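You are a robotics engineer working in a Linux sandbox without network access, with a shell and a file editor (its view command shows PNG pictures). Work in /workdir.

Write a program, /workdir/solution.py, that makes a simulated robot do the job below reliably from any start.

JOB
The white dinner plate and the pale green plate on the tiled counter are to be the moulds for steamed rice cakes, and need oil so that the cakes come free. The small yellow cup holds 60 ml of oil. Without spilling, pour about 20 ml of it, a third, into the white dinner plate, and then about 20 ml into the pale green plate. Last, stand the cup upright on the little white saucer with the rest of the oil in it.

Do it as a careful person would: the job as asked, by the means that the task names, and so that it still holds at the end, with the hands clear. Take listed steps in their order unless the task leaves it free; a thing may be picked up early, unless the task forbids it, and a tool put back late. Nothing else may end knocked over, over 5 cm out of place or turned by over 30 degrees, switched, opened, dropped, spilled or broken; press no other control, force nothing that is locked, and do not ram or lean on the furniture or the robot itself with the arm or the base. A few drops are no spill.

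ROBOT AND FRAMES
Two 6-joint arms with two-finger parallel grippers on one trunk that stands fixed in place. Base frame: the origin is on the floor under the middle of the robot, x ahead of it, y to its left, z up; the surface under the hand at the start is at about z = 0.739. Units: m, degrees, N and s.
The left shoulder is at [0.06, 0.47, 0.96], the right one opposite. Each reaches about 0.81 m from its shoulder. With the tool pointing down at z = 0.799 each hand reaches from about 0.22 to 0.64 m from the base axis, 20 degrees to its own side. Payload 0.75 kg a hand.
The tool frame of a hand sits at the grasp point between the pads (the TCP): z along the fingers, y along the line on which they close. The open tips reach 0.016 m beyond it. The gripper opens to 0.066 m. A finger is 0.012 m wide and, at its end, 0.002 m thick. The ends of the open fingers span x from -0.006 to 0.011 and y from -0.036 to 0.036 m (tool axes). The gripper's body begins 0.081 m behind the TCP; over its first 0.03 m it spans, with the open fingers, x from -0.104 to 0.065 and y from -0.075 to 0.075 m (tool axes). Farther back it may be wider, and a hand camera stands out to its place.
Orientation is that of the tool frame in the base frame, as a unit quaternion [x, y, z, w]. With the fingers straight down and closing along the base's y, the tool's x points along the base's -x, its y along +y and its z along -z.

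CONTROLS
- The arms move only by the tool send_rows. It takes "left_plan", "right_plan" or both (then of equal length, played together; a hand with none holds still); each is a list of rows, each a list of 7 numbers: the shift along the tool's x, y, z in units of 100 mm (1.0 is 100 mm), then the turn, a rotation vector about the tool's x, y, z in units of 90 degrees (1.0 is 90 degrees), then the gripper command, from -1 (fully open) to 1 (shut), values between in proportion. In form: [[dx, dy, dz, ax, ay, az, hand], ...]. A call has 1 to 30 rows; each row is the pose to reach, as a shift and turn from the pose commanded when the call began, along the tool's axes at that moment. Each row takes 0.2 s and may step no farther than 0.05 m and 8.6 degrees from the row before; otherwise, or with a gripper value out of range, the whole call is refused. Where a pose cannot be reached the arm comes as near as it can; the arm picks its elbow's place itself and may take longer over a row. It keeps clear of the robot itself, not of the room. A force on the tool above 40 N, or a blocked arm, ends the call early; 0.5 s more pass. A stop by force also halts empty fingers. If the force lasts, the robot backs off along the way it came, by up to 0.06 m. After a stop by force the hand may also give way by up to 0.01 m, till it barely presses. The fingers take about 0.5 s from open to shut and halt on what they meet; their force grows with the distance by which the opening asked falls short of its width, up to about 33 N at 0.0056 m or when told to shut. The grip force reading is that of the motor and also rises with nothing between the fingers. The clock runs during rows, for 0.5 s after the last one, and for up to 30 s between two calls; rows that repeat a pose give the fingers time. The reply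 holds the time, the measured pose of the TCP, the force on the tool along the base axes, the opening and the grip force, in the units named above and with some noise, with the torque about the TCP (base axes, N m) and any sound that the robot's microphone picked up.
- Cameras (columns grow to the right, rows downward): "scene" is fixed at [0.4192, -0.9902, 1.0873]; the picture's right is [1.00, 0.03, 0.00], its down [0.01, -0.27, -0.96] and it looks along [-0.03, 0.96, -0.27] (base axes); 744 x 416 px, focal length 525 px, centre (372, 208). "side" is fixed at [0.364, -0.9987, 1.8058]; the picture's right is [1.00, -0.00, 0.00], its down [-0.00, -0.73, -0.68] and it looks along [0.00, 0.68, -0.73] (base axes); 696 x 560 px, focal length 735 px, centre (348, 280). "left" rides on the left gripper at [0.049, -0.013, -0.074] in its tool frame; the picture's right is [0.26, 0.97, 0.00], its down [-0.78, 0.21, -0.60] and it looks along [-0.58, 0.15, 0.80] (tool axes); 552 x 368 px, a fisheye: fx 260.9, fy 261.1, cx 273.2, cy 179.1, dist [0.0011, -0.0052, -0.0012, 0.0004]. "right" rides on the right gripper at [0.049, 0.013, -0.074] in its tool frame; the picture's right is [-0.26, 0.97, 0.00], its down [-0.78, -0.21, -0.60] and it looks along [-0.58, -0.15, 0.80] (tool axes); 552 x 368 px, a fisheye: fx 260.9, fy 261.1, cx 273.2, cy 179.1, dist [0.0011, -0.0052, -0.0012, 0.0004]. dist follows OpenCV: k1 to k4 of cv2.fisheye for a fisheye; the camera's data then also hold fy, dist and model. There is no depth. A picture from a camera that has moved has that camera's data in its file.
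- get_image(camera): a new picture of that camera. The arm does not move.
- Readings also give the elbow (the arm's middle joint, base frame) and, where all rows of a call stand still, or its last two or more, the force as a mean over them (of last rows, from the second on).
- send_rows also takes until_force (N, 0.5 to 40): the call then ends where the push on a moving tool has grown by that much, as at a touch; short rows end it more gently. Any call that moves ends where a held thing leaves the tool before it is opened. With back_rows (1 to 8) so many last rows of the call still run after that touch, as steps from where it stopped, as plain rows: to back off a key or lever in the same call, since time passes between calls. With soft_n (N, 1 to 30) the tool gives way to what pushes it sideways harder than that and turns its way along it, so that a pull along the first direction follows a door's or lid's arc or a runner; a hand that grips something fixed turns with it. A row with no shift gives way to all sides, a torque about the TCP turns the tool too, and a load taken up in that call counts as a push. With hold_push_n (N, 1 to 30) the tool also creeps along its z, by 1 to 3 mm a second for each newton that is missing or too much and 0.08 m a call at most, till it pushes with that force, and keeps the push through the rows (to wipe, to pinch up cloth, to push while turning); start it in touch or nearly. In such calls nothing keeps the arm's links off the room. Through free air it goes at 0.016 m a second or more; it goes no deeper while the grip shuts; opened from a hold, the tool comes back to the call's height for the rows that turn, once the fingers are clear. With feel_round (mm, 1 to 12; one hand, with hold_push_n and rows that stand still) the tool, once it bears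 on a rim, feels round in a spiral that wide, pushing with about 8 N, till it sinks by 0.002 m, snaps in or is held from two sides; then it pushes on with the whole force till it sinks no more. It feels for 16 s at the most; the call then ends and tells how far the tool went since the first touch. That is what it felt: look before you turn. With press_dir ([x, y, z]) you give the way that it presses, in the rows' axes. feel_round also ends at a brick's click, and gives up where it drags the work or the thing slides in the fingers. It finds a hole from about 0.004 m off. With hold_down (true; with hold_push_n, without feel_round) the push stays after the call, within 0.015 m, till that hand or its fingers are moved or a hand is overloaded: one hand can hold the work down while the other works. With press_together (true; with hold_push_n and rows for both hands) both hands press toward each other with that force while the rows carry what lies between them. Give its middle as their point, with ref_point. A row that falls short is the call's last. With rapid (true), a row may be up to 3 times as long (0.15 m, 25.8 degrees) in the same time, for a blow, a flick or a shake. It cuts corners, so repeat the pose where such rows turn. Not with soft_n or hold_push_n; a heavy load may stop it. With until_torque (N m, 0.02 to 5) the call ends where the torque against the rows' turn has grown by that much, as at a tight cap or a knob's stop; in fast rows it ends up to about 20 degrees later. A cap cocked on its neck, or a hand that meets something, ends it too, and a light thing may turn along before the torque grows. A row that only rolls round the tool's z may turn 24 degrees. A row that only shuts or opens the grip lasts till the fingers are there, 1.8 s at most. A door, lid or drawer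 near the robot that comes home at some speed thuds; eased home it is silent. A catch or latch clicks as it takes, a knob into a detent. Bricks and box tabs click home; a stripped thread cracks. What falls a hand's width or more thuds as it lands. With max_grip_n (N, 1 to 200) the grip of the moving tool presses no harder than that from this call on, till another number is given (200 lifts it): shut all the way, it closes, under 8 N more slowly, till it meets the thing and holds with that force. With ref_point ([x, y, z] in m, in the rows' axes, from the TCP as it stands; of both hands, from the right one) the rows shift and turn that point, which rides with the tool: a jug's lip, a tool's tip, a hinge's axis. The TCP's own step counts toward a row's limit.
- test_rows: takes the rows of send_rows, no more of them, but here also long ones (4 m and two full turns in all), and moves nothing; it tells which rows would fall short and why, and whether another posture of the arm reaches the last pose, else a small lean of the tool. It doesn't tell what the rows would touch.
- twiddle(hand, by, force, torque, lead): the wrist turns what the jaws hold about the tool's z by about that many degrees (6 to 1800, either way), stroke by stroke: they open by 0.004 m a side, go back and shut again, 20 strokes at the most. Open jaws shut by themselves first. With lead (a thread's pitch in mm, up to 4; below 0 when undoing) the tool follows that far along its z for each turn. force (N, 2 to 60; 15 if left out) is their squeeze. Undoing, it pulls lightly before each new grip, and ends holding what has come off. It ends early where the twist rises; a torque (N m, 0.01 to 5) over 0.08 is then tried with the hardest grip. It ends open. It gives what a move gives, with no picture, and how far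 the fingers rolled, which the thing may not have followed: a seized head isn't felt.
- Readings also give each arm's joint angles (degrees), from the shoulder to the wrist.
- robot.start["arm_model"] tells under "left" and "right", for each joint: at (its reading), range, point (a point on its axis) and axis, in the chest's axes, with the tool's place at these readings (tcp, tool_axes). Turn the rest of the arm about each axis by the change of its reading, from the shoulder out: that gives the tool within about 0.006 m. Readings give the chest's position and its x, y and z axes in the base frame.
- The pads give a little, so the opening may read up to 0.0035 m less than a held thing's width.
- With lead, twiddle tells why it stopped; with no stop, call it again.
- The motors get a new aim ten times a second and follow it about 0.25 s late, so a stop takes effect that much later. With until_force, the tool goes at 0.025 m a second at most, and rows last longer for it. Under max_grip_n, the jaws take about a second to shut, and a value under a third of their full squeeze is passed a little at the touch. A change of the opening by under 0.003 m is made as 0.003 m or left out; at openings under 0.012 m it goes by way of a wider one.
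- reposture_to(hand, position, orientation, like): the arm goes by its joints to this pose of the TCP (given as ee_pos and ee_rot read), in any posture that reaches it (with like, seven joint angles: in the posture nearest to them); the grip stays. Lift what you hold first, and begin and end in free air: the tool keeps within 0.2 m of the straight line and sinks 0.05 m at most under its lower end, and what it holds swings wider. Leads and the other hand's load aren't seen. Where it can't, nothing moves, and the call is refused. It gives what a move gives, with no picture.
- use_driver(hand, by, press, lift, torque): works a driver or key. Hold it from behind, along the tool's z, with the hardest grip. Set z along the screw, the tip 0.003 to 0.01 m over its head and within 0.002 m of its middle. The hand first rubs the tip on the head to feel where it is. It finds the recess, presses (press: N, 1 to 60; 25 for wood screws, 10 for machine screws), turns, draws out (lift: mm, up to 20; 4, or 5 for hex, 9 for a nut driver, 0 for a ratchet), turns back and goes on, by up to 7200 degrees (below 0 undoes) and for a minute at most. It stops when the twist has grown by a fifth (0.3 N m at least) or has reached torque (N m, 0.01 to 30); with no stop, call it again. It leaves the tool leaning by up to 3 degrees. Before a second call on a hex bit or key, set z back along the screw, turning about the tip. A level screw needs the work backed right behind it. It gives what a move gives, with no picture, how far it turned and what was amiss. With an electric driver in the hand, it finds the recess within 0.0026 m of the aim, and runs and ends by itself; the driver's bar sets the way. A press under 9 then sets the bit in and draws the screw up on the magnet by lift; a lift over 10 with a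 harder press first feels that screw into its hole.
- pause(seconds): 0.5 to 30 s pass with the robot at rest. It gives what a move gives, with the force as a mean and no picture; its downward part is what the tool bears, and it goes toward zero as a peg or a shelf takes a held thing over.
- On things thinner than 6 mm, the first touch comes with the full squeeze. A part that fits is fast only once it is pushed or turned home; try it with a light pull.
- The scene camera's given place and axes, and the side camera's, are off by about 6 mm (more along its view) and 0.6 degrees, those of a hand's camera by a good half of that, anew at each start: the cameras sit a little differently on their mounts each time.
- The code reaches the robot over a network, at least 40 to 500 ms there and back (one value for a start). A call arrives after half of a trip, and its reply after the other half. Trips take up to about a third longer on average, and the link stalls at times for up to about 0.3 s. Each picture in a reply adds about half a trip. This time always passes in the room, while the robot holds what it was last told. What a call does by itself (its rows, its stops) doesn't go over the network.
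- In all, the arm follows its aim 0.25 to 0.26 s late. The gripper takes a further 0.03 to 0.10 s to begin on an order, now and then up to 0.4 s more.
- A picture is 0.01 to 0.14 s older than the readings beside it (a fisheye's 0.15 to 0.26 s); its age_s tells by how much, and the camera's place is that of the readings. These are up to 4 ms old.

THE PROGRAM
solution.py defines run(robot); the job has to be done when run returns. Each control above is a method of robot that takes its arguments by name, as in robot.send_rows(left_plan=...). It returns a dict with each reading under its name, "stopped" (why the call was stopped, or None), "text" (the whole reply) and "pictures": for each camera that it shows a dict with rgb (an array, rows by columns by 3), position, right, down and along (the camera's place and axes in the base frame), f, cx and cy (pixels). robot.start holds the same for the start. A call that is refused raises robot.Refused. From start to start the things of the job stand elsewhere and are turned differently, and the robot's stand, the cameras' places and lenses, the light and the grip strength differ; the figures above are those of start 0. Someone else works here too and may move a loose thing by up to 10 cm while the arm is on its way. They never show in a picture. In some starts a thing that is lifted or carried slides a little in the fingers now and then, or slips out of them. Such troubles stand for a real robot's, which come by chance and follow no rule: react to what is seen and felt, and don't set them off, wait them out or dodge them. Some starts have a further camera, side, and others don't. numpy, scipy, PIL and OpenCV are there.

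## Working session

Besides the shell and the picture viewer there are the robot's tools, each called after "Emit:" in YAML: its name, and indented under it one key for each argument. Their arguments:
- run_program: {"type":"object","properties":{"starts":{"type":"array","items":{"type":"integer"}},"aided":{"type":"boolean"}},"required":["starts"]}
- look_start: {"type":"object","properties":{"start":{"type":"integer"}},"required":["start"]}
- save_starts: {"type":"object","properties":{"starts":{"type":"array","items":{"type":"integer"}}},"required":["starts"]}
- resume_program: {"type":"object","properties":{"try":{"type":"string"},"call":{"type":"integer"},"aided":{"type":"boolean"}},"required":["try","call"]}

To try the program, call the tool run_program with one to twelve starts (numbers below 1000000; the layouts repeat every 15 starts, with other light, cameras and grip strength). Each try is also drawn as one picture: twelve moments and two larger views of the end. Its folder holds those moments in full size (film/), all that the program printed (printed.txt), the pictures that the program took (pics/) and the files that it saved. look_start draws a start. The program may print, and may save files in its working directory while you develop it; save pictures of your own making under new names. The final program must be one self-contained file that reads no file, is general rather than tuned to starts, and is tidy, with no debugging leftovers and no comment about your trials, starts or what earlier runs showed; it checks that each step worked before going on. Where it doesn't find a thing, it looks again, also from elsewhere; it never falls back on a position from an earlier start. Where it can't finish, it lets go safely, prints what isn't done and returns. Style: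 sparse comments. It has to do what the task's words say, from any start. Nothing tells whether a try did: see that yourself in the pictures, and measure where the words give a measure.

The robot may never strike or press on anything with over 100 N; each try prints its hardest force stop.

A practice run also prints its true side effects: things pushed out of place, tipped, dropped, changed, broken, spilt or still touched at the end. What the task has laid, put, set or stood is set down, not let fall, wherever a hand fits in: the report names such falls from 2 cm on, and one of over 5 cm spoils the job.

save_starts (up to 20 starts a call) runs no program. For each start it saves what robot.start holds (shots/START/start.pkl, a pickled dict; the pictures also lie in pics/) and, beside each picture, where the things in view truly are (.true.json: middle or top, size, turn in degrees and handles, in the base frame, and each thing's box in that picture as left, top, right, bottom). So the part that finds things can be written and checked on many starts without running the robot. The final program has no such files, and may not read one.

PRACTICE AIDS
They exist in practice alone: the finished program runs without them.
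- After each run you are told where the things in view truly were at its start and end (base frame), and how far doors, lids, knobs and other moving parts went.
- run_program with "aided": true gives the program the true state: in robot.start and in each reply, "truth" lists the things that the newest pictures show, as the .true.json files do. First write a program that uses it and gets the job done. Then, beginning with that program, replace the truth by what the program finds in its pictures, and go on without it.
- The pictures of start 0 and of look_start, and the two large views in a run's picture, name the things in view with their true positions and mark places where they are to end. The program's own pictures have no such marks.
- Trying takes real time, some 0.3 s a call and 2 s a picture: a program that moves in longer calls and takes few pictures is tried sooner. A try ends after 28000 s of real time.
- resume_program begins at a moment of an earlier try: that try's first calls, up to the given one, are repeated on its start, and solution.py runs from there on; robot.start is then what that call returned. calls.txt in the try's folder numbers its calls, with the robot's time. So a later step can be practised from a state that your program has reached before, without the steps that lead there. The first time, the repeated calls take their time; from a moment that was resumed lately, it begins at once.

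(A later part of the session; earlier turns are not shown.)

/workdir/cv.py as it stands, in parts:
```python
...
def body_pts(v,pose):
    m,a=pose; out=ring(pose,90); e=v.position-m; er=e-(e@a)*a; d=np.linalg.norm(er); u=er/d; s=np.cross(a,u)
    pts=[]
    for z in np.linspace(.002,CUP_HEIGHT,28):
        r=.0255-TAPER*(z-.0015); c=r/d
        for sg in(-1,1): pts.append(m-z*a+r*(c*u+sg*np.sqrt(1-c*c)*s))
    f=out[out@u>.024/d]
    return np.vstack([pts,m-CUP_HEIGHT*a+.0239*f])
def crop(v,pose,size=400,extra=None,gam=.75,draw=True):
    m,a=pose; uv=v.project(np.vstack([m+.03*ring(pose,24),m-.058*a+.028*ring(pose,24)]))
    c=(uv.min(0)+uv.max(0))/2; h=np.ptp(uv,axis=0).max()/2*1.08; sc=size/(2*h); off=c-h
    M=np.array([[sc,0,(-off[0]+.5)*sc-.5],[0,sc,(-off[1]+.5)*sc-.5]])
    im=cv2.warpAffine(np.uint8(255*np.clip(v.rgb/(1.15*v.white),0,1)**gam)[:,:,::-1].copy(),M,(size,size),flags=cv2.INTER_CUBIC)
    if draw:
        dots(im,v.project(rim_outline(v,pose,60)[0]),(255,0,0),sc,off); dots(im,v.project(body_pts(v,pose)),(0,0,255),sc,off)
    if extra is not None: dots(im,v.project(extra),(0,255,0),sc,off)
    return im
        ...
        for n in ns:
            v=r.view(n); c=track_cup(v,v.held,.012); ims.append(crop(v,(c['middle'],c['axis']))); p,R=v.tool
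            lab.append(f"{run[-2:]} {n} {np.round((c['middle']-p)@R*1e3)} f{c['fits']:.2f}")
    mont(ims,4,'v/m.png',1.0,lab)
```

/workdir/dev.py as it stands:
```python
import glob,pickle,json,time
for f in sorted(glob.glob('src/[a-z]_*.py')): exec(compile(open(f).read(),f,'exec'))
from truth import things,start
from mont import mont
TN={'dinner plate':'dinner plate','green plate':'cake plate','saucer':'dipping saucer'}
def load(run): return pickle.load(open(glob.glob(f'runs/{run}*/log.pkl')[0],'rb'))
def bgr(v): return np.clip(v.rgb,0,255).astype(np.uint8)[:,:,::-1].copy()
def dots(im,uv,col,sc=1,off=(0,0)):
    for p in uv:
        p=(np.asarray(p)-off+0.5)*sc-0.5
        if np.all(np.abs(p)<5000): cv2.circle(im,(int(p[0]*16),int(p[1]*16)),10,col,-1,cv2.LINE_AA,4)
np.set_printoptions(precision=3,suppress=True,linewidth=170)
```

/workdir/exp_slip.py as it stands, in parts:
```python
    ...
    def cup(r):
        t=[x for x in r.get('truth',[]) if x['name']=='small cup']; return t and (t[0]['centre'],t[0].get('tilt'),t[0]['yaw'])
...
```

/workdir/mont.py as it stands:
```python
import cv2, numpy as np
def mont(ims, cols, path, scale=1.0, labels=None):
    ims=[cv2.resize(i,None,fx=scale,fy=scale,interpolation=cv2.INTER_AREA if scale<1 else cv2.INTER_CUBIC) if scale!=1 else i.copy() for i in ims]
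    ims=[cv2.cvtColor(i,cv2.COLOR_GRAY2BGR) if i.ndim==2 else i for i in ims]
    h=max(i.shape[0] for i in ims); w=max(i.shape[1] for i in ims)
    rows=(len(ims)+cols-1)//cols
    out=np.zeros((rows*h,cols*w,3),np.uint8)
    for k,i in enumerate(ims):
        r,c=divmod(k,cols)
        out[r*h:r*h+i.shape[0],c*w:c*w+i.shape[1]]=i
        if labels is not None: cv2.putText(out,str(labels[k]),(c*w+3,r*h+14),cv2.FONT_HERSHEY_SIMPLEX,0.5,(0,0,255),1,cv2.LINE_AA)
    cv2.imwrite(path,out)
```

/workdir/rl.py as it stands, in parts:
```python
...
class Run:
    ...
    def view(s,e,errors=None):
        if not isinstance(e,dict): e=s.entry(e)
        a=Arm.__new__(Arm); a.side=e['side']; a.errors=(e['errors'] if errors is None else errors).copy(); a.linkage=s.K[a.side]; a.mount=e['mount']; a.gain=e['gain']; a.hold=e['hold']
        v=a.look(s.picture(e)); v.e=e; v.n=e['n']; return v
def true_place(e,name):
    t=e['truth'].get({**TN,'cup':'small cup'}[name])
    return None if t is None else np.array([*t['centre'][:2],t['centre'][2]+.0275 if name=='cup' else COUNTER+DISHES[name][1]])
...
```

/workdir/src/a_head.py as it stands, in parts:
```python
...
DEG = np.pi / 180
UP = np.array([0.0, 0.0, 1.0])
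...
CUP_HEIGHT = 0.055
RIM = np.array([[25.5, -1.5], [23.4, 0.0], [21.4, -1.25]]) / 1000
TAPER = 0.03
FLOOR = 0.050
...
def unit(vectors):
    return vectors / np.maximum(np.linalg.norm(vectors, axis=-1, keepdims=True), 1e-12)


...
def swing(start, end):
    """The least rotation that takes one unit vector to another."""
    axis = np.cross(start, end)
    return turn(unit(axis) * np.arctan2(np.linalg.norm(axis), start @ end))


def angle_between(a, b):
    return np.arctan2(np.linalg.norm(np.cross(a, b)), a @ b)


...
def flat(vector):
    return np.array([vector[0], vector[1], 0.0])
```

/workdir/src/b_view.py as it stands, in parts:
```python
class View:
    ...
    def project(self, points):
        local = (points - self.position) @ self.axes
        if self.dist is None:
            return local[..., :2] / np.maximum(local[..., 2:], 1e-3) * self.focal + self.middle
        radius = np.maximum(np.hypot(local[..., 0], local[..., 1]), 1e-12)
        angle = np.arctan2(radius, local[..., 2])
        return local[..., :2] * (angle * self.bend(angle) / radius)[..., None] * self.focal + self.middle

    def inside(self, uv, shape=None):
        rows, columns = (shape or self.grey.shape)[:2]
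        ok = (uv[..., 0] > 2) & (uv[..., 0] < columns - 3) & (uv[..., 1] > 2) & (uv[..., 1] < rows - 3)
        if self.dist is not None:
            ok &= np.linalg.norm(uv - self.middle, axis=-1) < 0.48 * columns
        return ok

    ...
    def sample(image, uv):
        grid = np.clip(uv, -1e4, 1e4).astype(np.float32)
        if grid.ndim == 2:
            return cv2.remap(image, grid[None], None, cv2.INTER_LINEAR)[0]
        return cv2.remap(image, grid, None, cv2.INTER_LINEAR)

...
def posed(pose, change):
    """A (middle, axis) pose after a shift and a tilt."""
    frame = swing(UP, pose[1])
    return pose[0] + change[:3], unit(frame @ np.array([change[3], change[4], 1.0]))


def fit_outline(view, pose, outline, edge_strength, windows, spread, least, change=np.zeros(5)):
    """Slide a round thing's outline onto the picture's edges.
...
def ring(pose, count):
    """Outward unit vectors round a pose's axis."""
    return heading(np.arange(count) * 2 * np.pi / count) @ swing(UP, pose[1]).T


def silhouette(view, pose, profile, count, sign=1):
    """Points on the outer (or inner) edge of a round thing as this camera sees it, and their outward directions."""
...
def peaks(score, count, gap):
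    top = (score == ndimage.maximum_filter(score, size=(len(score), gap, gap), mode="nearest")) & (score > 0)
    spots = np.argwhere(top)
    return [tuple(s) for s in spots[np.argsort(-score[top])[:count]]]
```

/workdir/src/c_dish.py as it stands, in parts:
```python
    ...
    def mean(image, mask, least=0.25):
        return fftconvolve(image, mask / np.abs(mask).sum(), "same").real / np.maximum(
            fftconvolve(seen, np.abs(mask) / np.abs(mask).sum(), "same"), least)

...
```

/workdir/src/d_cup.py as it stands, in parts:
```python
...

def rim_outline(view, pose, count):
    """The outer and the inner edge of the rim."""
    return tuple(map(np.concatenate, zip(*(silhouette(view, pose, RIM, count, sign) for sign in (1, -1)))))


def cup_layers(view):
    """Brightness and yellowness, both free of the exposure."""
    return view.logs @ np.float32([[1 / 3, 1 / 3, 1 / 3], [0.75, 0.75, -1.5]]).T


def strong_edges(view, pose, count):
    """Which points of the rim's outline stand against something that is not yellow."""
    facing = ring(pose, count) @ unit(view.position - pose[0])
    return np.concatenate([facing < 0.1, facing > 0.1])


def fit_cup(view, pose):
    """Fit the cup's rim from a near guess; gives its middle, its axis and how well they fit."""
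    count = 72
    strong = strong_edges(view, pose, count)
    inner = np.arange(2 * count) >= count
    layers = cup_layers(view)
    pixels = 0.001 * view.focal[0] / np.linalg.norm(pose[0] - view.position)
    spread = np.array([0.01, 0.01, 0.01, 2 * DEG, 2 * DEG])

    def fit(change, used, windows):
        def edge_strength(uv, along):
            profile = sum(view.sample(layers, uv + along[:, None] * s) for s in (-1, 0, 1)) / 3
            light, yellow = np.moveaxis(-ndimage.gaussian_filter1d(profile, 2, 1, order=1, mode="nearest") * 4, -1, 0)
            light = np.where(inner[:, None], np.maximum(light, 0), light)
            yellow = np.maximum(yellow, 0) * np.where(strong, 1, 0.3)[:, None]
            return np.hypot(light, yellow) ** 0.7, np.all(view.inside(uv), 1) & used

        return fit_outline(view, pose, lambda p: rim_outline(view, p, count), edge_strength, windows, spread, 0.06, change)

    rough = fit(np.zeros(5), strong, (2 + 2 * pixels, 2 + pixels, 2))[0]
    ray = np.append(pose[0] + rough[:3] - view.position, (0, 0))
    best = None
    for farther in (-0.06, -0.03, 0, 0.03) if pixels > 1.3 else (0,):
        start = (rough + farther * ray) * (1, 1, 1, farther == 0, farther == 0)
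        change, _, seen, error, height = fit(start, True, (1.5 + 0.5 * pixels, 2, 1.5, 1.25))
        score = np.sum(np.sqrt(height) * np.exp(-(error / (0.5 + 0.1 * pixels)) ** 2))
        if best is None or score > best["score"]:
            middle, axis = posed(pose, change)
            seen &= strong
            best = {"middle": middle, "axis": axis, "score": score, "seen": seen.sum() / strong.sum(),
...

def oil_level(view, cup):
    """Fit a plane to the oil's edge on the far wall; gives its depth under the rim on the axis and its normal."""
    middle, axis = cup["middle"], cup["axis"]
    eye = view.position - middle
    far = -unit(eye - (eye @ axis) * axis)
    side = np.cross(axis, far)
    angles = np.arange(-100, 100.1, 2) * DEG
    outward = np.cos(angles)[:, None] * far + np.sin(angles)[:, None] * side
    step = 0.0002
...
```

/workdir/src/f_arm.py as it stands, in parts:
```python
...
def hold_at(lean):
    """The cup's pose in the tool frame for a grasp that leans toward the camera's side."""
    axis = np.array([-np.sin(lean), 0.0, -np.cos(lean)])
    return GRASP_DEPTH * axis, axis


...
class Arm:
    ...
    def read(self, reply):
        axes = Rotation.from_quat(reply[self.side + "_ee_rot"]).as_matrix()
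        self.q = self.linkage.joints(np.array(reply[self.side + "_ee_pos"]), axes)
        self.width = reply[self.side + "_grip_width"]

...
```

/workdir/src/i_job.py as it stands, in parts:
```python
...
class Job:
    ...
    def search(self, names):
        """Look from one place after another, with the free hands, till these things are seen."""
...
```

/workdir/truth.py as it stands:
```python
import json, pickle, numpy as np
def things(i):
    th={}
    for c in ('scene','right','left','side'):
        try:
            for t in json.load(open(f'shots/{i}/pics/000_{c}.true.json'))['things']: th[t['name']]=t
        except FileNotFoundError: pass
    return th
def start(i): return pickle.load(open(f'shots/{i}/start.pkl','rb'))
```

View /workdir/v/m.png

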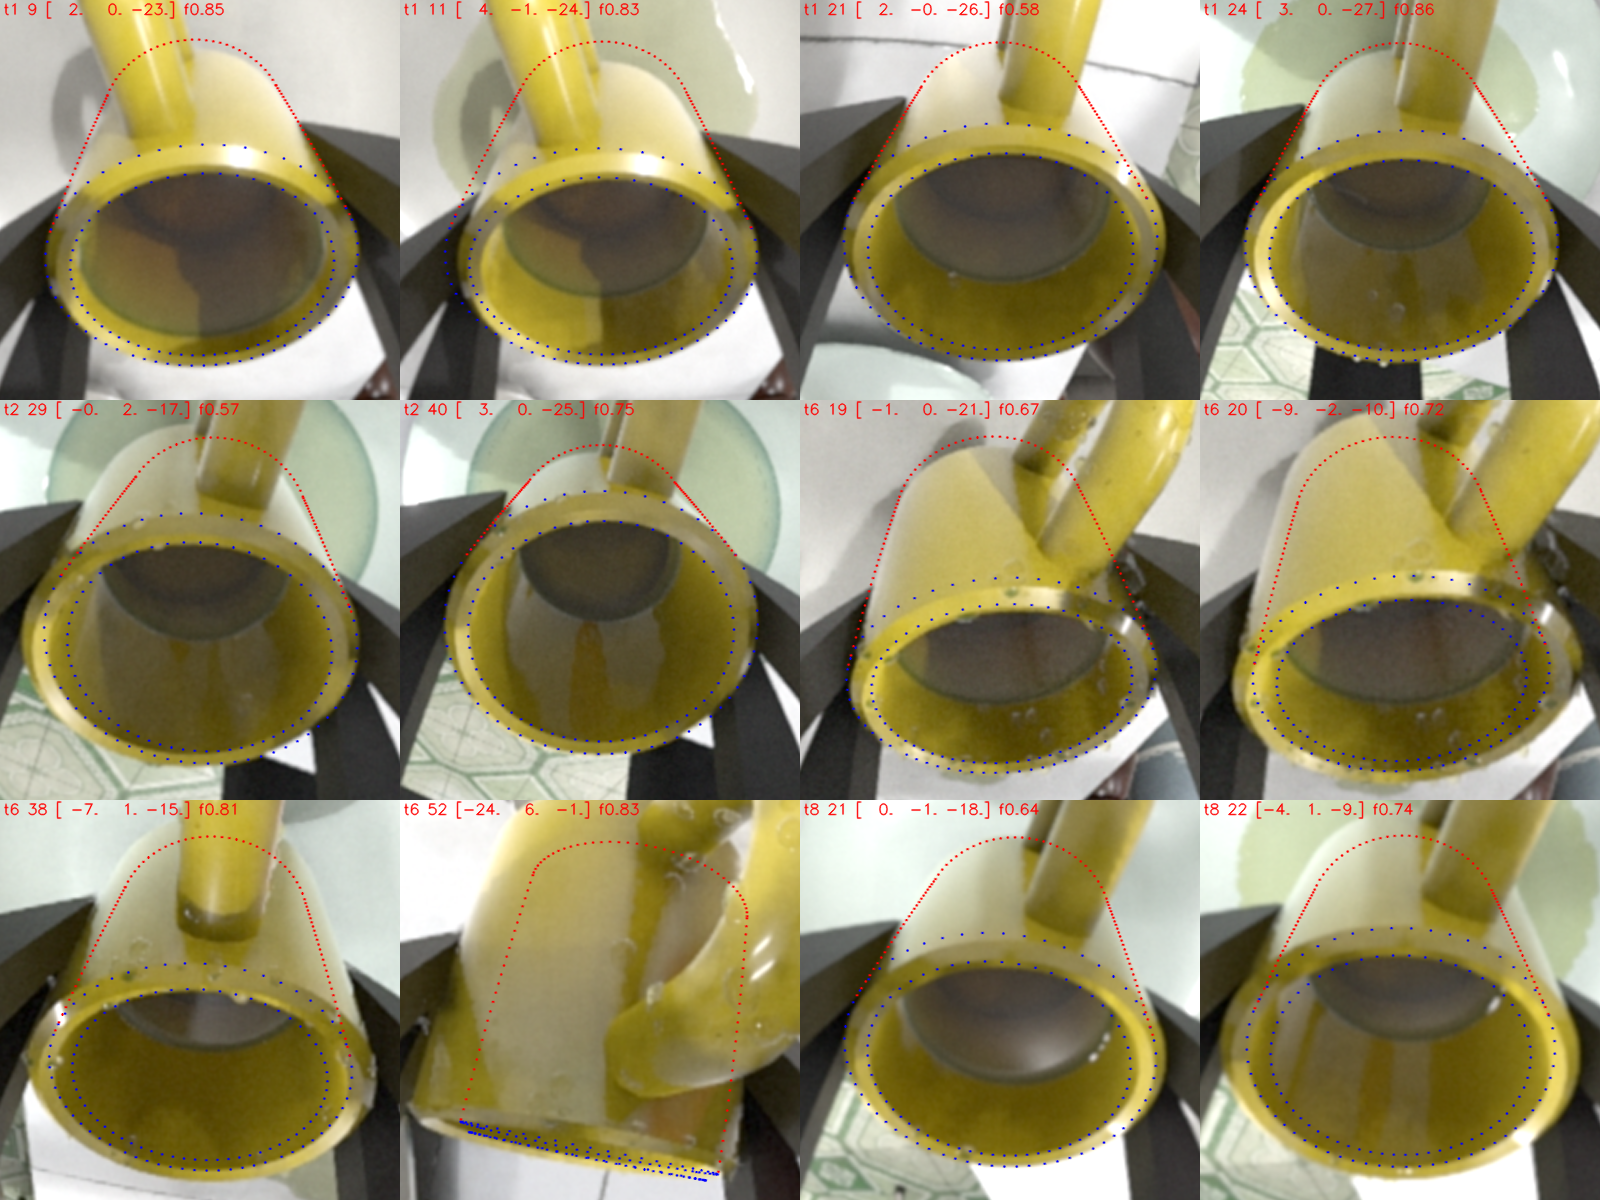

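```bash
cd /workdir && cat > t30.py <<'E'
from cv import *
ims=[];lab=[]
for run,ns in [('008_start1',[11,21,32,41]),('008_start2',[29,40]),('008_start6',[20,38,52]),('008_start8',[22,33,40])]:
    r=Run(run)
    for n in ns:
        v=r.view(n)
        pose=v.held or (true_place(v.e,'cup'),UP)
        if v.held is None and 'cup' in v.e['places']: pose=(v.e['places']['cup'],UP)
        ch=cup_layers(v)[...,1]
        col=cv2.applyColorMap(np.uint8(np.clip((ch+.2)/1.2,0,1)*255),cv2.COLORMAP_TURBO)[:,:,::-1]
        a=crop(v,pose,330,draw=False)
        v.rgb=np.float32(col); v.white=255/1.15
        ims+= [a,crop(v,pose,330,gam=1,draw=False)]; lab+=[f'{run[-1]} {n}','']
mont(ims,6,'v/m.png',1.0,lab)
E
python3 t30.py
```

```text
(no output)
```

View /workdir/v/m.png

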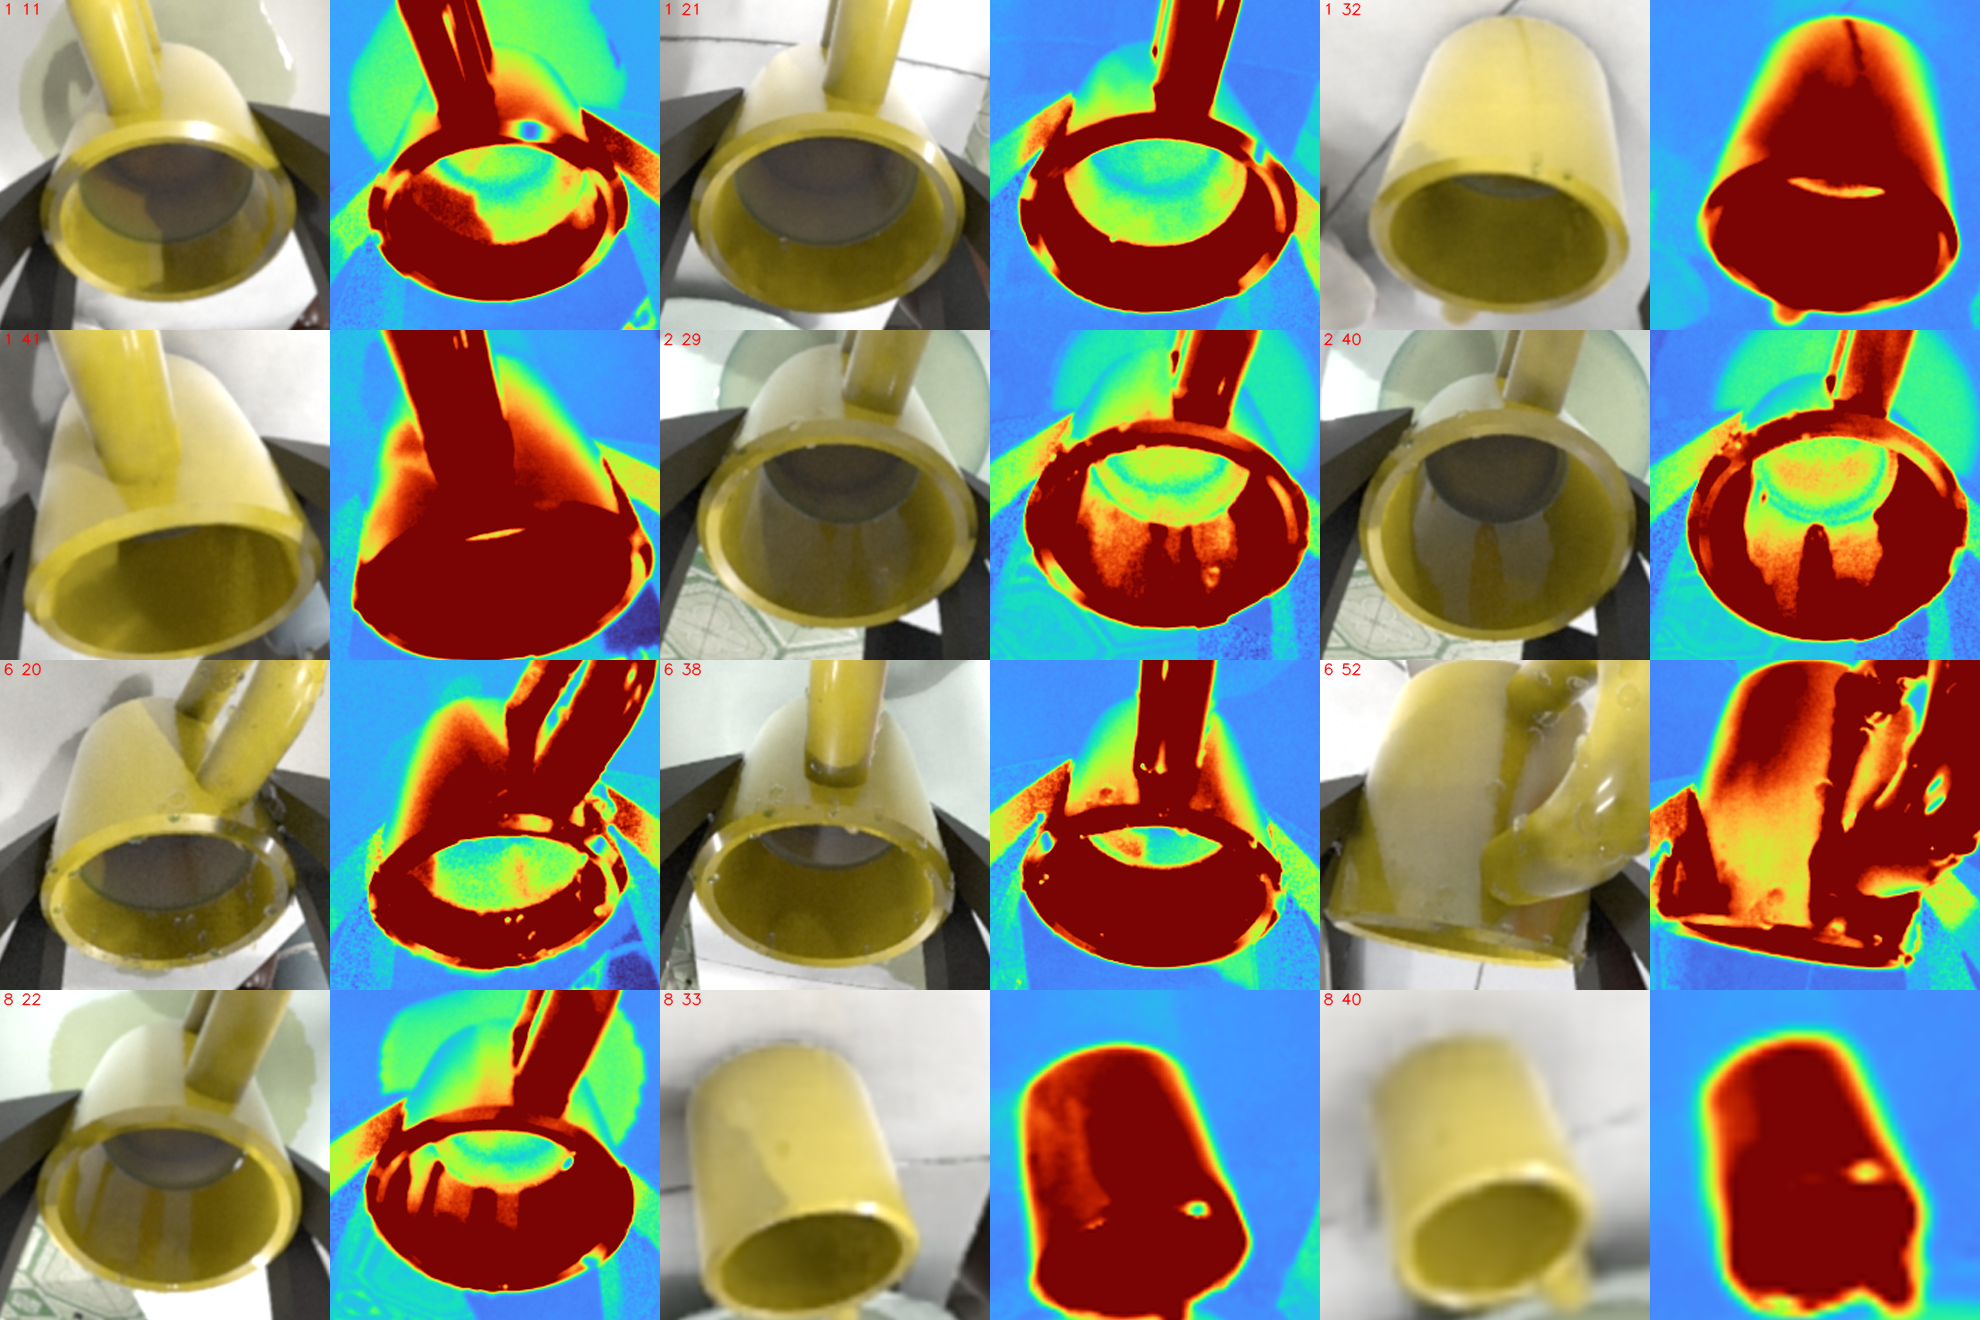

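```bash
cd /workdir && cp -r src src_old2 && python3 - <<'E'
import re
s=open('src/d_cup.py').read()
a=s.index('def rim_outline'); b=s.index('def oil_level')
new='''def cup_layers(view):
    """Brightness and yellowness, both free of the exposure."""
    return view.logs @ np.float32([[1 / 3, 1 / 3, 1 / 3], [0.75, 0.75, -1.5]]).T


def cup_outline(view, pose):
    """Points on the rim's outer and inner edge, the foot and the two sides, and their outward directions."""
    middle, axis = pose
    eye = np.cross(np.cross(axis, view.position - middle), axis)
    share = min(RIM[0, 0] / np.linalg.norm(eye), 1)
    sides = np.repeat(share * unit(eye) + np.outer((1, -1), np.cross(axis, unit(eye))) * np.sqrt(1 - share ** 2), 12, 0)
    depths = np.tile(np.linspace(0.003, 0.046, 12), 2)[:, None]
    parts = [silhouette(view, pose, RIM, 60, 1), silhouette(view, pose, RIM, 60, -1),
             silhouette(view, (middle - CUP_HEIGHT * axis, axis), FOOT, 60),
             (middle - depths * axis + (RIM[0, 0] - TAPER * (depths + RIM[0, 1])) * sides, sides)]
    return tuple(map(np.concatenate, zip(*parts)))


def edge_kinds(view, pose):
    """What each point of the outline is: the rim against the room, the body, the near lip, or a faint edge."""
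    nearness = ring(pose, 60) @ (view.position - pose[0])
    near = nearness > RIM[0, 0]
    return np.concatenate([np.where(near, "faint", "rim"), np.where(nearness > 0.1 * nearness.max(), "lip", "faint"),
                           np.where(near, "body", "hidden"), np.full(24, "body" if near.any() else "hidden")])


def fit_cup(view, pose):
    """Fit the cup's outline from a near guess; gives its middle, its axis and how well they fit."""
    kinds, layers = edge_kinds(view, pose), cup_layers(view)
    rim, lip, body = ((kinds == kind)[:, None] for kind in ("rim", "lip", "body"))
    inner = (np.arange(len(kinds)) // 60 == 1)[:, None]
    pixels = 0.001 * view.focal[0] / np.linalg.norm(pose[0] - view.position)
    spread = np.array([0.01, 0.01, 0.01, 3 * DEG, 3 * DEG])

    def fit(change, used, windows):
        def edge_strength(uv, along):
            profile = sum(view.sample(layers, uv + along[:, None] * s) for s in (-1, 0, 1)) / 3
            light, yellow = np.moveaxis(-ndimage.gaussian_filter1d(profile, 2, 1, order=1, mode="nearest") * 4, -1, 0)
            strength = np.hypot(np.where(inner, np.maximum(light, 0), light),
                                np.maximum(yellow, 0) * np.where(rim | lip | body, 1, 0.3)) ** 0.7
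            within, beyond = (ndimage.shift(profile[..., 1], (0, by), order=0, mode="nearest") for by in (7, -9))
            strength *= np.where(rim | body, np.clip((0.95 - beyond) / 0.35, 0, 1), 1)
            strength *= np.where(rim, np.clip((within - beyond) / 0.3, 0, 1), 1)
            return strength, np.all(view.inside(uv), 1) & used

        return fit_outline(view, pose, lambda p: cup_outline(view, p), edge_strength, windows, spread, 0.06, change)

    clear = (rim | lip | body)[:, 0]
    rough = fit(np.zeros(5), clear, (2 + 2 * pixels, 2 + pixels, 2 + 0.5 * pixels, 2))[0]
    change, _, seen, error, height = fit(rough, kinds != "hidden", (2, 1.5, 1.25))
    middle, axis = posed(pose, change)
    good = error < 0.6 + 0.15 * pixels
    return {"middle": middle, "axis": axis, "seen": np.mean(seen[clear]), "good": good, "kinds": kinds,
            "fits": np.sum(good & clear) / max(np.sum(seen & clear), 1),
            "score": np.sum(np.sqrt(height) * np.exp(-(error / (0.5 + 0.1 * pixels)) ** 2))}


def is_cup(cup):
    return cup is not None and cup["seen"] > 0.6 and cup["fits"] > 0.5


def track_cup(view, poses, reach):
    """Find the cup within reach of one of these poses."""
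    distance = np.linalg.norm(poses[0][0] - view.position)
    step = max(reach / 8, 0.0012)
    blur = max(0.55 * step * view.focal[0] / distance, 1.0)
    light, yellow = np.moveaxis(cup_layers(view), -1, 0)
    layers = cv2.GaussianBlur(np.dstack([np.clip(yellow, 0, 1), 0.5 * yellow + light]), (0, 0), blur)
    span = np.arange(-reach, reach + 1e-6, step)
    shifts = np.stack(np.meshgrid(span[::2], span, span, indexing="ij"), -1)
    shifts = shifts[..., ::-1] @ swing(UP, unit(poses[0][0] - view.position)).T
    guesses = []
    for pose in poses:
        kinds = edge_kinds(view, pose)
        used = np.flatnonzero(np.isin(kinds, ("rim", "lip", "body")))[::2]
        points, outward = (part[used] for part in cup_outline(view, pose))
        moved, gap = points + shifts.reshape(-1, 1, 3), outward * blur * distance / view.focal[0]
        inner, outer = view.project(moved - gap), view.project(moved + gap)
        fall = np.tanh((view.sample(layers, inner) - view.sample(layers, outer)) / 0.4)
        score = np.sum(np.where(kinds[used] == "lip", fall[..., 1], fall[..., 0]) * view.inside(outer), 1)
        score = score.reshape(shifts.shape[:3])
        guesses += [(score[spot], (pose[0] + shifts[spot], pose[1])) for spot in peaks(score, 3, 3)]
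    found = [fit_cup(view, pose) for _, pose in sorted(guesses, key=lambda guess: -guess[0])[:3]]
    return max(found, key=lambda cup: cup["score"], default=None)


'''
open('src/d_cup.py','w').write(s[:a]+new+s[b:])
s=open('src/a_head.py').read()
s=s.replace('TAPER = 0.03','FOOT = np.array([[24.0, 4.0], [23.0, 1.2], [20.5, 0.0]]) / 1000\nTAPER = 0.03')
open('src/a_head.py','w').write(s)
s=open('cv.py').read()
s=s.replace("dots(im,v.project(rim_outline(v,pose,60)[0]),(255,0,0),sc,off); dots(im,v.project(body_pts(v,pose)),(0,0,255),sc,off)",
"""P=v.project(cup_outline(v,pose)[0]); K=edge_kinds(v,pose); G=np.ones(len(K),bool) if good is None else good
        dots(im,P[(K!='hidden')&G],(255,0,0),sc,off); dots(im,P[(K!='hidden')&~G],(0,0,255),sc,off)""").replace("draw=True)","draw=True,good=None)")
s=s.replace("track_cup(v,v.held,.012); ims.append(crop(v,(c['middle'],c['axis'])))","track_cup(v,[v.held or (v.e['places']['cup'],UP)],.012 if v.held else .024); ims.append(crop(v,(c['middle'],c['axis']),good=c['good']))")
s=s.replace("f{c['fits']:.2f}","{np.round((c['axis']@R)[:2]/DEG)} f{c['fits']:.2f}")
open('cv.py','w').write(s)
E
time python3 cv.py "[('008_start1',[9,11,21,32]),('008_start2',[29,40]),('008_start6',[20,38,52]),('008_start8',[22,33,21])]"
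```

```text
real	0m2.190s
user	0m2.274s
sys	0m0.104s
```

View /workdir/v/m.png

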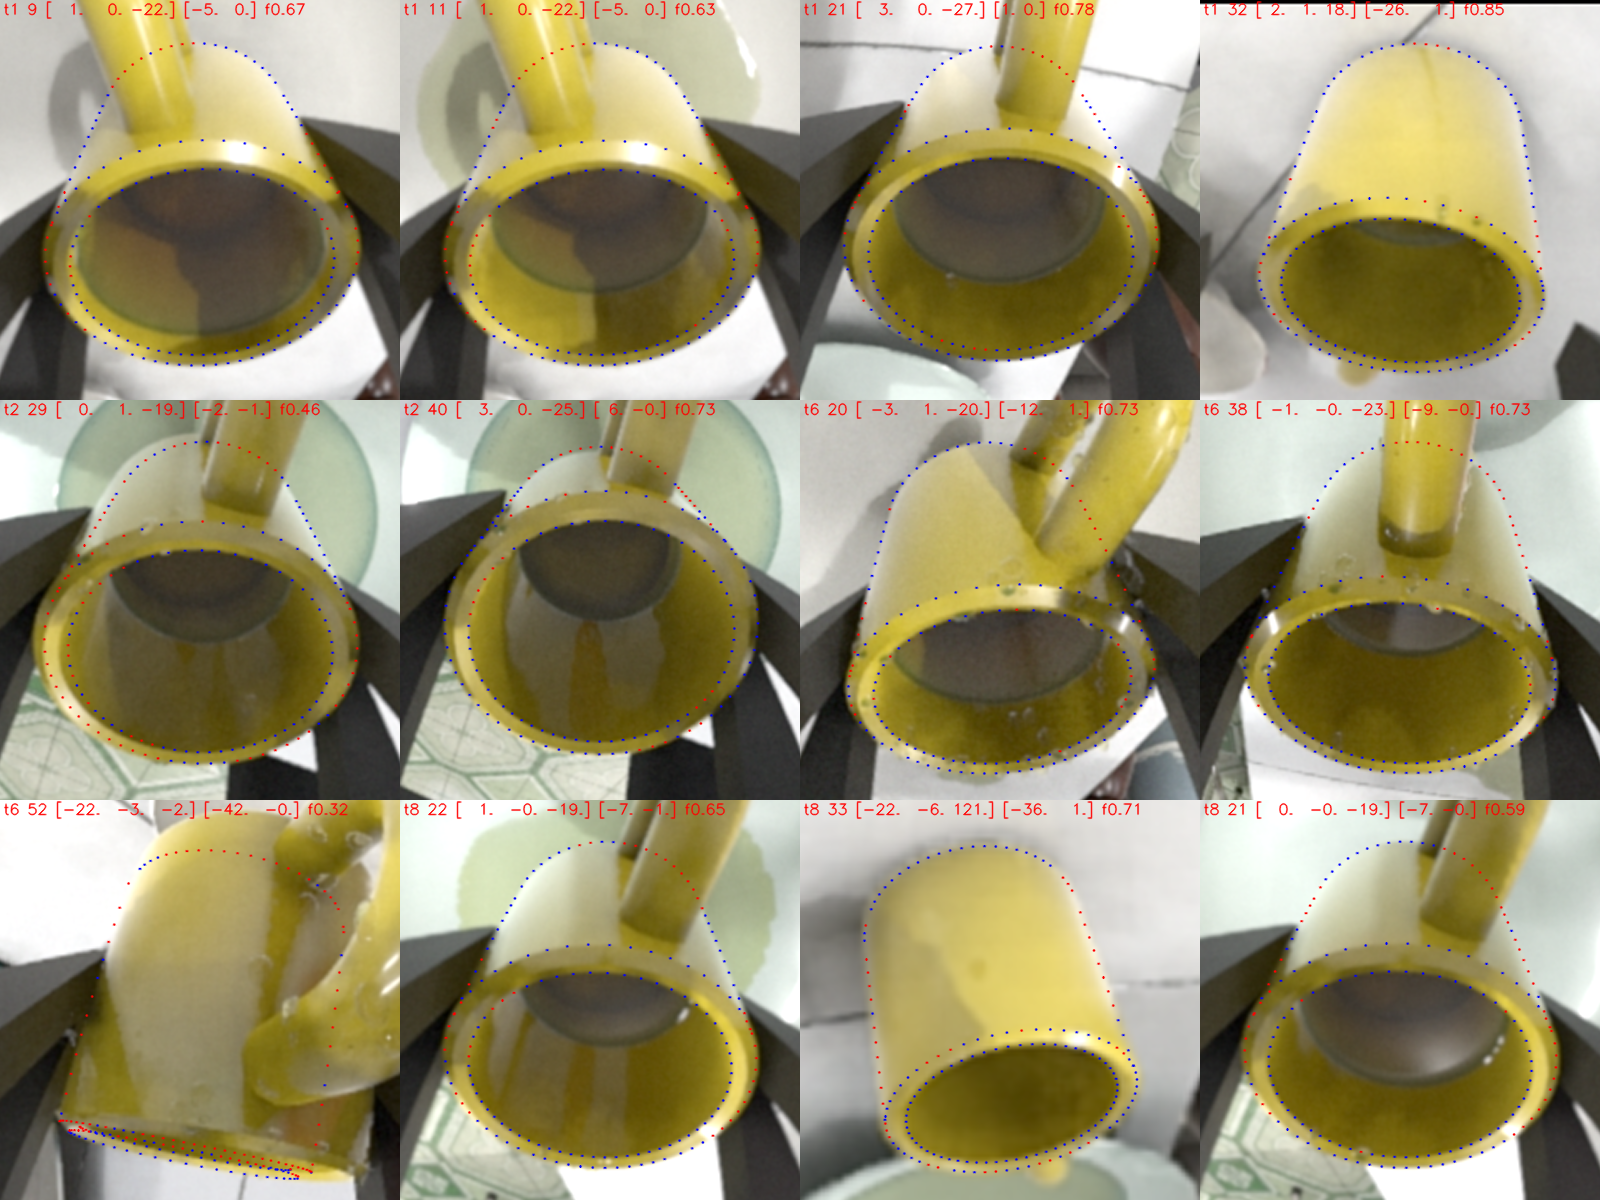

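```bash
cd /workdir && nproc && cat > hb.py <<'E'
# close-range cup pictures of the runs, cached
from cv import *
import os,re,sys
from multiprocessing import Pool
def items(runs=None):
    out=[]
    for d in sorted(glob.glob('runs/*')):
        name=d[5:]
        if not os.path.exists(d+'/trace.txt') or (runs and not re.search(runs,name)): continue
        try: r=Run(name)
        except Exception: continue
        if not r.looks or 'places' not in r.looks[0]: continue
        lean=None;g=0
        for l in open(d+'/trace.txt'):
            m=re.search(r'PLAN grasp .* lean (-?\d+)',l)
            if m: lean=int(m[1]); g+=1
            m=re.search(r'pic (\d+) (\w+) (\w+)',l)
            if m and m[3] in('watch','close_on','pick_up','stand_on_saucer','find_in_hand') and int(m[1])<60: out.append((name,int(m[1]),m[3],lean,g))
    return out
RUNS={}
def view_of(name,n):
    if name not in RUNS: RUNS[name]=Run(name)
    return RUNS[name].view(n)
def one(it):
    name,n,what,lean,g=it
    v=view_of(name,n); p,R=v.tool
    if what in('watch','close_on'):
        h=hold_at(lean*DEG); c=track_cup(v,[(p+R@h[0],R@h[1])],.012)
    else:
        if 'cup' not in v.e['places']: return None
        c=track_cup(v,[(v.e['places']['cup'],UP)],.024)
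    if c is None: return None
    return dict(c,local=(c['middle']-p)@R*1e3,ax=np.arcsin(c['axis']@R)[:2]/DEG,ok=is_cup(c))
if __name__=='__main__':
    I=items(sys.argv[1] if len(sys.argv)>1 else None)
    with Pool(8) as P: res=P.map(one,I,chunksize=4)
    pickle.dump((I,res),open('hb.pkl','wb'))
    last=None; dev=[]
    import itertools
    for key,grp in itertools.groupby(zip(I,res),key=lambda x:(x[0][0],x[0][4])):
        grp=[x for x in grp if x[0][2] in('watch','close_on') and x[1]]
        if not grp: continue
        print(key[0],'lean',grp[0][0][3],' '.join(f"{it[1]}:{c['local'][0]:.0f},{c['local'][1]:.0f},{c['local'][2]:.0f}/{c['ax'][0]:.0f}|{c['fits']*100:.0f}" for it,c in grp))
        W=[c['local'] for it,c in grp if it[2]=='watch']
        dev+=[np.linalg.norm(a-b) for a,b in zip(W,W[1:])]
    print('steps mm: median %.2f p90 %.2f max %.1f'%(np.median(dev),np.percentile(dev,90),max(dev)))
    H=[(it,c) for it,c in zip(I,res) if it[2] not in('watch','close_on')]
    print('hover',len(H),'bad',[(it[0][2:],it[1],c and round(c['fits'],2),c and round(angle_between(c['axis'],UP)/DEG)) for it,c in H if not c or not c['ok'] or angle_between(c['axis'],UP)>6*DEG])
E
time OMP_NUM_THREADS=1 python3 hb.py
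```

```text
2
007_start1 lean 4 10:-2,0,-18/-5|77 11:-2,-0,-24/-4|69 12:-2,0,-24/-5|60 13:-3,0,-24/-5|62 14:-3,0,-24/-5|62 15:-2,0,-24/-5|60 16:-2,0,-24/-5|64 17:-2,0,-24/-5|62 18:-2,0,-24/-5|64 19:-2,-0,-24/-5|66 21:-2,0,-24/-4|66
007_start1 lean 4 24:-1,2,-19/-4|80 25:-1,0,-18/-3|73 26:-1,0,-18/-3|60 30:-2,-0,-18/-3|61 34:-2,-0,-18/-3|60 36:-2,-0,-18/-3|60 40:-1,-0,-18/-4|64 44:-2,-0,-18/-3|59 48:-1,-0,-18/-4|59 52:-1,-0,-18/-4|63 56:-2,-0,-18/-3|62 58:-1,-0,-18/-4|60
008_start1 lean 4 5:0,-0,-19/-4|76 6:1,0,-22/-4|62 7:1,0,-22/-5|65 8:1,0,-22/-5|66 9:1,0,-22/-5|65 10:1,-0,-22/-5|64 11:1,0,-22/-5|63 12:1,0,-22/-5|67 13:1,0,-22/-5|66 14:2,0,-22/-5|64 15:1,0,-22/-5|66 17:1,0,-22/-5|67
008_start1 lean 0 20:2,3,-22/1|73 21:3,0,-27/1|77 22:3,0,-27/1|65 23:3,0,-27/1|68 24:3,0,-27/1|69 25:3,0,-27/1|68 26:3,0,-27/1|70 27:3,1,-27/1|73 28:3,1,-27/1|73 30:3,0,-27/0|58
008_start1 lean 28 33:-7,0,-19/-27|75 34:-9,1,-21/-28|75 35:-8,0,-22/-28|62 38:-9,1,-21/-28|63
008_start1 lean 16 41:2,5,-31/-16|71
008_start1 lean 16 44:1,5,-27/-16|72 45:3,1,-28/-15|54 46:3,1,-28/-16|70
008_start2 lean 0 6:3,1,-19/-0|73 7:1,0,-22/-0|63 9:1,0,-22/-0|62
008_start2 lean 8 12:-1,-1,-20/-9|75 13:-1,-0,-20/-8|64 14:-1,0,-20/-8|69 15:-1,0,-20/-8|65 16:-0,0,-20/-9|65 17:-0,0,-20/-9|65 18:-0,0,-20/-9|64 19:-0,0,-20/-9|69 20:-0,0,-20/-9|64 21:-0,0,-20/-9|69 23:-0,-0,-20/-8|68
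008_start2 lean 4 26:-0,-0,-18/-3|79 27:1,0,-21/-3|67 28:1,0,-21/-4|58 29:1,0,-21/-4|70 30:1,0,-21/-4|73 31:1,0,-21/-4|71 32:1,0,-21/-4|73 33:2,0,-23/1|74 34:2,0,-23/1|72 35:2,0,-23/1|72 36:3,0,-23/3|69 37:3,0,-23/3|77 38:3,0,-23/3|75 39:2,1,-25/3|48 40:2,1,-26/3|46 41:1,1,-25/2|43 43:1,1,-26/-1|45
008_start2 lean 40 52:-6,-0,-24/-41|69 53:-6,1,-23/-41|63 54:-6,1,-25/-42|75
008_start6 lean 16 6:-4,0,-18/-16|85
008_start6 lean 28 10:-5,-0,-14/-28|75 11:-3,-1,-15/-29|66
008_start6 lean 12 16:-4,-1,-19/-12|71 17:-3,0,-20/-12|62 18:-3,0,-20/-12|74 19:-3,0,-20/-12|77 20:-3,1,-20/-12|71 21:-3,1,-20/-12|79 22:-3,1,-20/-12|70 23:-3,1,-20/-12|71 24:-3,1,-20/-12|70 25:-2,1,-20/-12|71 26:-2,1,-20/-12|71 28:-2,1,-20/-12|73
008_start6 lean 8 31:2,1,-33/-8|73
008_start6 lean 8 36:-2,0,-23/-8|79 37:-1,-0,-23/-9|74 38:-1,-0,-23/-9|71 39:-1,-0,-23/-9|82 40:-1,-0,-23/-9|80 41:-1,-0,-23/-9|79 42:-1,-0,-23/-9|82 43:-1,-0,-23/-9|75 44:-1,-0,-23/-9|79 45:-1,-0,-23/-9|77 47:-0,-0,-23/-7|78
008_start6 lean 40 50:-12,2,-13/-42|62 51:-11,-0,-14/-42|69 52:-11,1,-14/-42|62 54:-10,1,-15/-42|58
008_start8 lean 4 5:-1,3,-22/-5|85 6:-1,0,-22/-5|74 7:-1,0,-22/-5|79 8:-1,0,-22/-5|79 9:-1,0,-22/-5|77 10:-1,0,-22/-4|86 11:-1,0,-22/-4|85 12:-1,0,-22/-4|86 13:-1,0,-22/-4|86 14:-1,0,-22/-4|88 16:-1,0,-22/-4|66
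008_start8 lean 8 19:-1,-0,-18/-8|76 20:0,-0,-19/-7|55 21:0,-0,-19/-7|55 22:1,-0,-19/-7|67 23:1,-0,-19/-7|67 24:1,-0,-19/-7|67 25:1,-0,-19/-7|69 26:1,-0,-19/-7|69 28:1,-0,-19/-7|59
steps mm: median 0.10 p90 0.85 max 2.6
hover 70 bad [('8_start6', 13, np.float64(0.17), 2)]
real	0m15.852s
user	0m28.415s
sys	0m2.361s
```

```bash
cd /workdir && cat > t31.py <<'E'
from hb import *
I,res=pickle.load(open('hb.pkl','rb'))
rows=[];stat={}
for it,c in zip(I,res):
    if not c: continue
    K=c['kinds']; G=c['good']
    rows.append((it[2] in('watch','close_on'),it[3],G[K=='rim'].mean(),G[K=='lip'].mean(),G[K=='body'].mean() if (K=='body').any() else 0,c['fits'],it))
for hand in(1,0):
    A=np.array([r[2:6] for r in rows if r[0]==hand and r[5]>.5]); print('hand' if hand else 'hover',np.percentile(A,[0,5,50],axis=0).T.round(2).tolist())
print([(r[6][:2],np.round(r[2:6],2).tolist()) for r in rows if r[5]<=.5])
# signed residuals in mm by kind
prof={}
for it,c in list(zip(I,res))[::2]:
    if not c or c['fits']<.6: continue
    v=view_of(it[0],it[1]); pose=(c['middle'],c['axis']); pts,out=cup_outline(v,pose); L=cup_layers(v)
    off=np.arange(-2,2.01,.1)*1e-3
    uv=v.project(pts[:,None]+out[:,None]*off[None,:,None]); P=v.sample(L,uv)
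    g=np.linalg.norm(ndimage.gaussian_filter1d(P,1.5,1,order=1,mode='nearest'),axis=-1)
    b=off[g.argmax(1)]*1e3; idx=np.arange(len(pts)); K=c['kinds']
    near=ring(pose,60)@unit(flat(v.position-pose[0]))
    ang=np.arccos(np.clip(ring(pose,60)@unit(np.cross(np.cross(pose[1],v.position-pose[0]),pose[1])),-1,1))/DEG
    for i in idx[K!='hidden']:
        if g[i].max()<.01 or abs(b[i])>1.8 or not v.inside(uv[i]).all(): continue
        key=(['outer','inner','foot'][i//60],int(ang[i%60]//30)*30) if i<180 else ('side',(i-180)%12//3)
        prof.setdefault((it[2] in('watch','close_on'),)+key,[]).append(b[i])
for k in sorted(prof): print(k,len(prof[k]),np.percentile(prof[k],[25,50,75]).round(1))
E
OMP_NUM_THREADS=1 python3 t31.py; python3 - <<'E'
from dev import *
L=load('008_start1')
for e in L:
    if e['kind']=='call' and e['name']=='send_rows' and 9<e['call']<16 or e['kind']=='call' and e['name']=='send_rows' and 52<e['call']<62:
        r=e['reply']; s='left' if 'left_plan' in e['kw'] else 'right'; t=[x for x in r.get('truth',[]) if x['name']=='small cup']
        print(e['call'],s,r[s+'_ee_pos'],r[s+'_grip_width'],t and t[0]['centre'])
E
```

```text
hand [[0.41, 0.47, 0.7], [0.46, 0.61, 0.86], [0.26, 0.36, 0.59], [0.54, 0.59, 0.69]]
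hover [[0.33, 0.38, 0.79], [0.68, 0.76, 0.93], [0.51, 0.57, 0.74], [0.62, 0.68, 0.77]]
[(('008_start2', 39), [0.72, 0.57, 0.2, 0.48]), (('008_start2', 40), [0.71, 0.39, 0.28, 0.46]), (('008_start2', 41), [0.68, 0.46, 0.16, 0.43]), (('008_start2', 43), [0.62, 0.68, 0.14, 0.45]), (('008_start6', 13), [0.23, 0.04, 0.18, 0.17])]
(False, 'foot', 0) 279 [-0.2  0.   0.2]
(False, 'foot', 30) 312 [-0.2  0.   0.2]
(False, 'foot', 60) 167 [-0.6 -0.1  0.1]
(False, 'inner', 0) 350 [0.  0.1 0.3]
(False, 'inner', 30) 350 [-0.1  0.   0.3]
(False, 'inner', 60) 350 [-0.2  0.   0.2]
(False, 'inner', 90) 349 [-0.4  0.   0.1]
(False, 'inner', 120) 348 [-0.2  0.   0.1]
(False, 'inner', 150) 346 [-1.4 -0.1  0.1]
(False, 'outer', 0) 305 [-1.7 -0.1  0.3]
(False, 'outer', 30) 337 [-0.2  0.   0.2]
(False, 'outer', 60) 349 [-0.1  0.   0.3]
(False, 'outer', 90) 350 [-0.4 -0.1  0. ]
(False, 'outer', 120) 349 [-1.7 -0.6 -0.2]
(False, 'outer', 150) 349 [-1.7 -0.5 -0.2]
(False, 'side', np.int64(0)) 210 [-0.5 -0.2  0. ]
(False, 'side', np.int64(1)) 209 [-1.4 -0.8 -0.2]
(False, 'side', np.int64(2)) 205 [-1.6 -0.6  0.1]
(False, 'side', np.int64(3)) 201 [-1.   0.   0.1]
(True, 'foot', 0) 443 [-0.5 -0.1  0. ]
(True, 'foot', 30) 516 [-0.2 -0.1  0. ]
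(True, 'foot', 60) 62 [-0.6 -0.1  0. ]
(True, 'inner', 0) 594 [-0.1  0.   0.1]
(True, 'inner', 30) 592 [-0.4 -0.1  0. ]
(True, 'inner', 60) 597 [-0.1  0.   0.1]
(True, 'inner', 90) 596 [0.  0.  0.1]
(True, 'inner', 120) 590 [-1.7  0.   0.1]
(True, 'inner', 150) 600 [-1.8 -1.7  0. ]
(True, 'outer', 0) 595 [-0.1  0.   0.1]
(True, 'outer', 30) 581 [-0.1  0.1  0.5]
(True, 'outer', 60) 598 [0.1 0.4 0.6]
(True, 'outer', 90) 599 [-0.2  0.   0.4]
(True, 'outer', 120) 578 [-0.2  0.   0.1]
(True, 'outer', 150) 599 [-0.2 -0.2  0. ]
(True, 'side', np.int64(0)) 356 [-0.1  0.2  0.5]
(True, 'side', np.int64(1)) 354 [-0.9  0.   0.2]
(True, 'side', np.int64(2)) 349 [-0.8  0.   0.1]
(True, 'side', np.int64(3)) 330 [-0.2  0.   0.1]
10 right [0.3788, -0.0228, 0.7801] 0.0659 [0.367, -0.011, 0.767]
12 right [0.379, -0.0248, 0.7768] 0.0488 [0.366, -0.011, 0.767]
13 right [0.379, -0.0248, 0.7768] 0.048 [0.366, -0.011, 0.767]
14 right [0.3787, -0.0237, 0.8209] 0.048 [0.366, -0.01, 0.811]
54 left [0.4036, 0.1299, 0.8124] 0.0484 [0.389, 0.144, 0.809]
55 left [0.4362, 0.2496, 0.8113] 0.0484 [0.454, 0.26, 0.808]
57 left [0.4422, 0.255, 0.8116] 0.0484 [0.46, 0.265, 0.829]
59 left [0.4321, 0.2476, 0.8067] 0.048 [0.45, 0.258, 0.803]
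```

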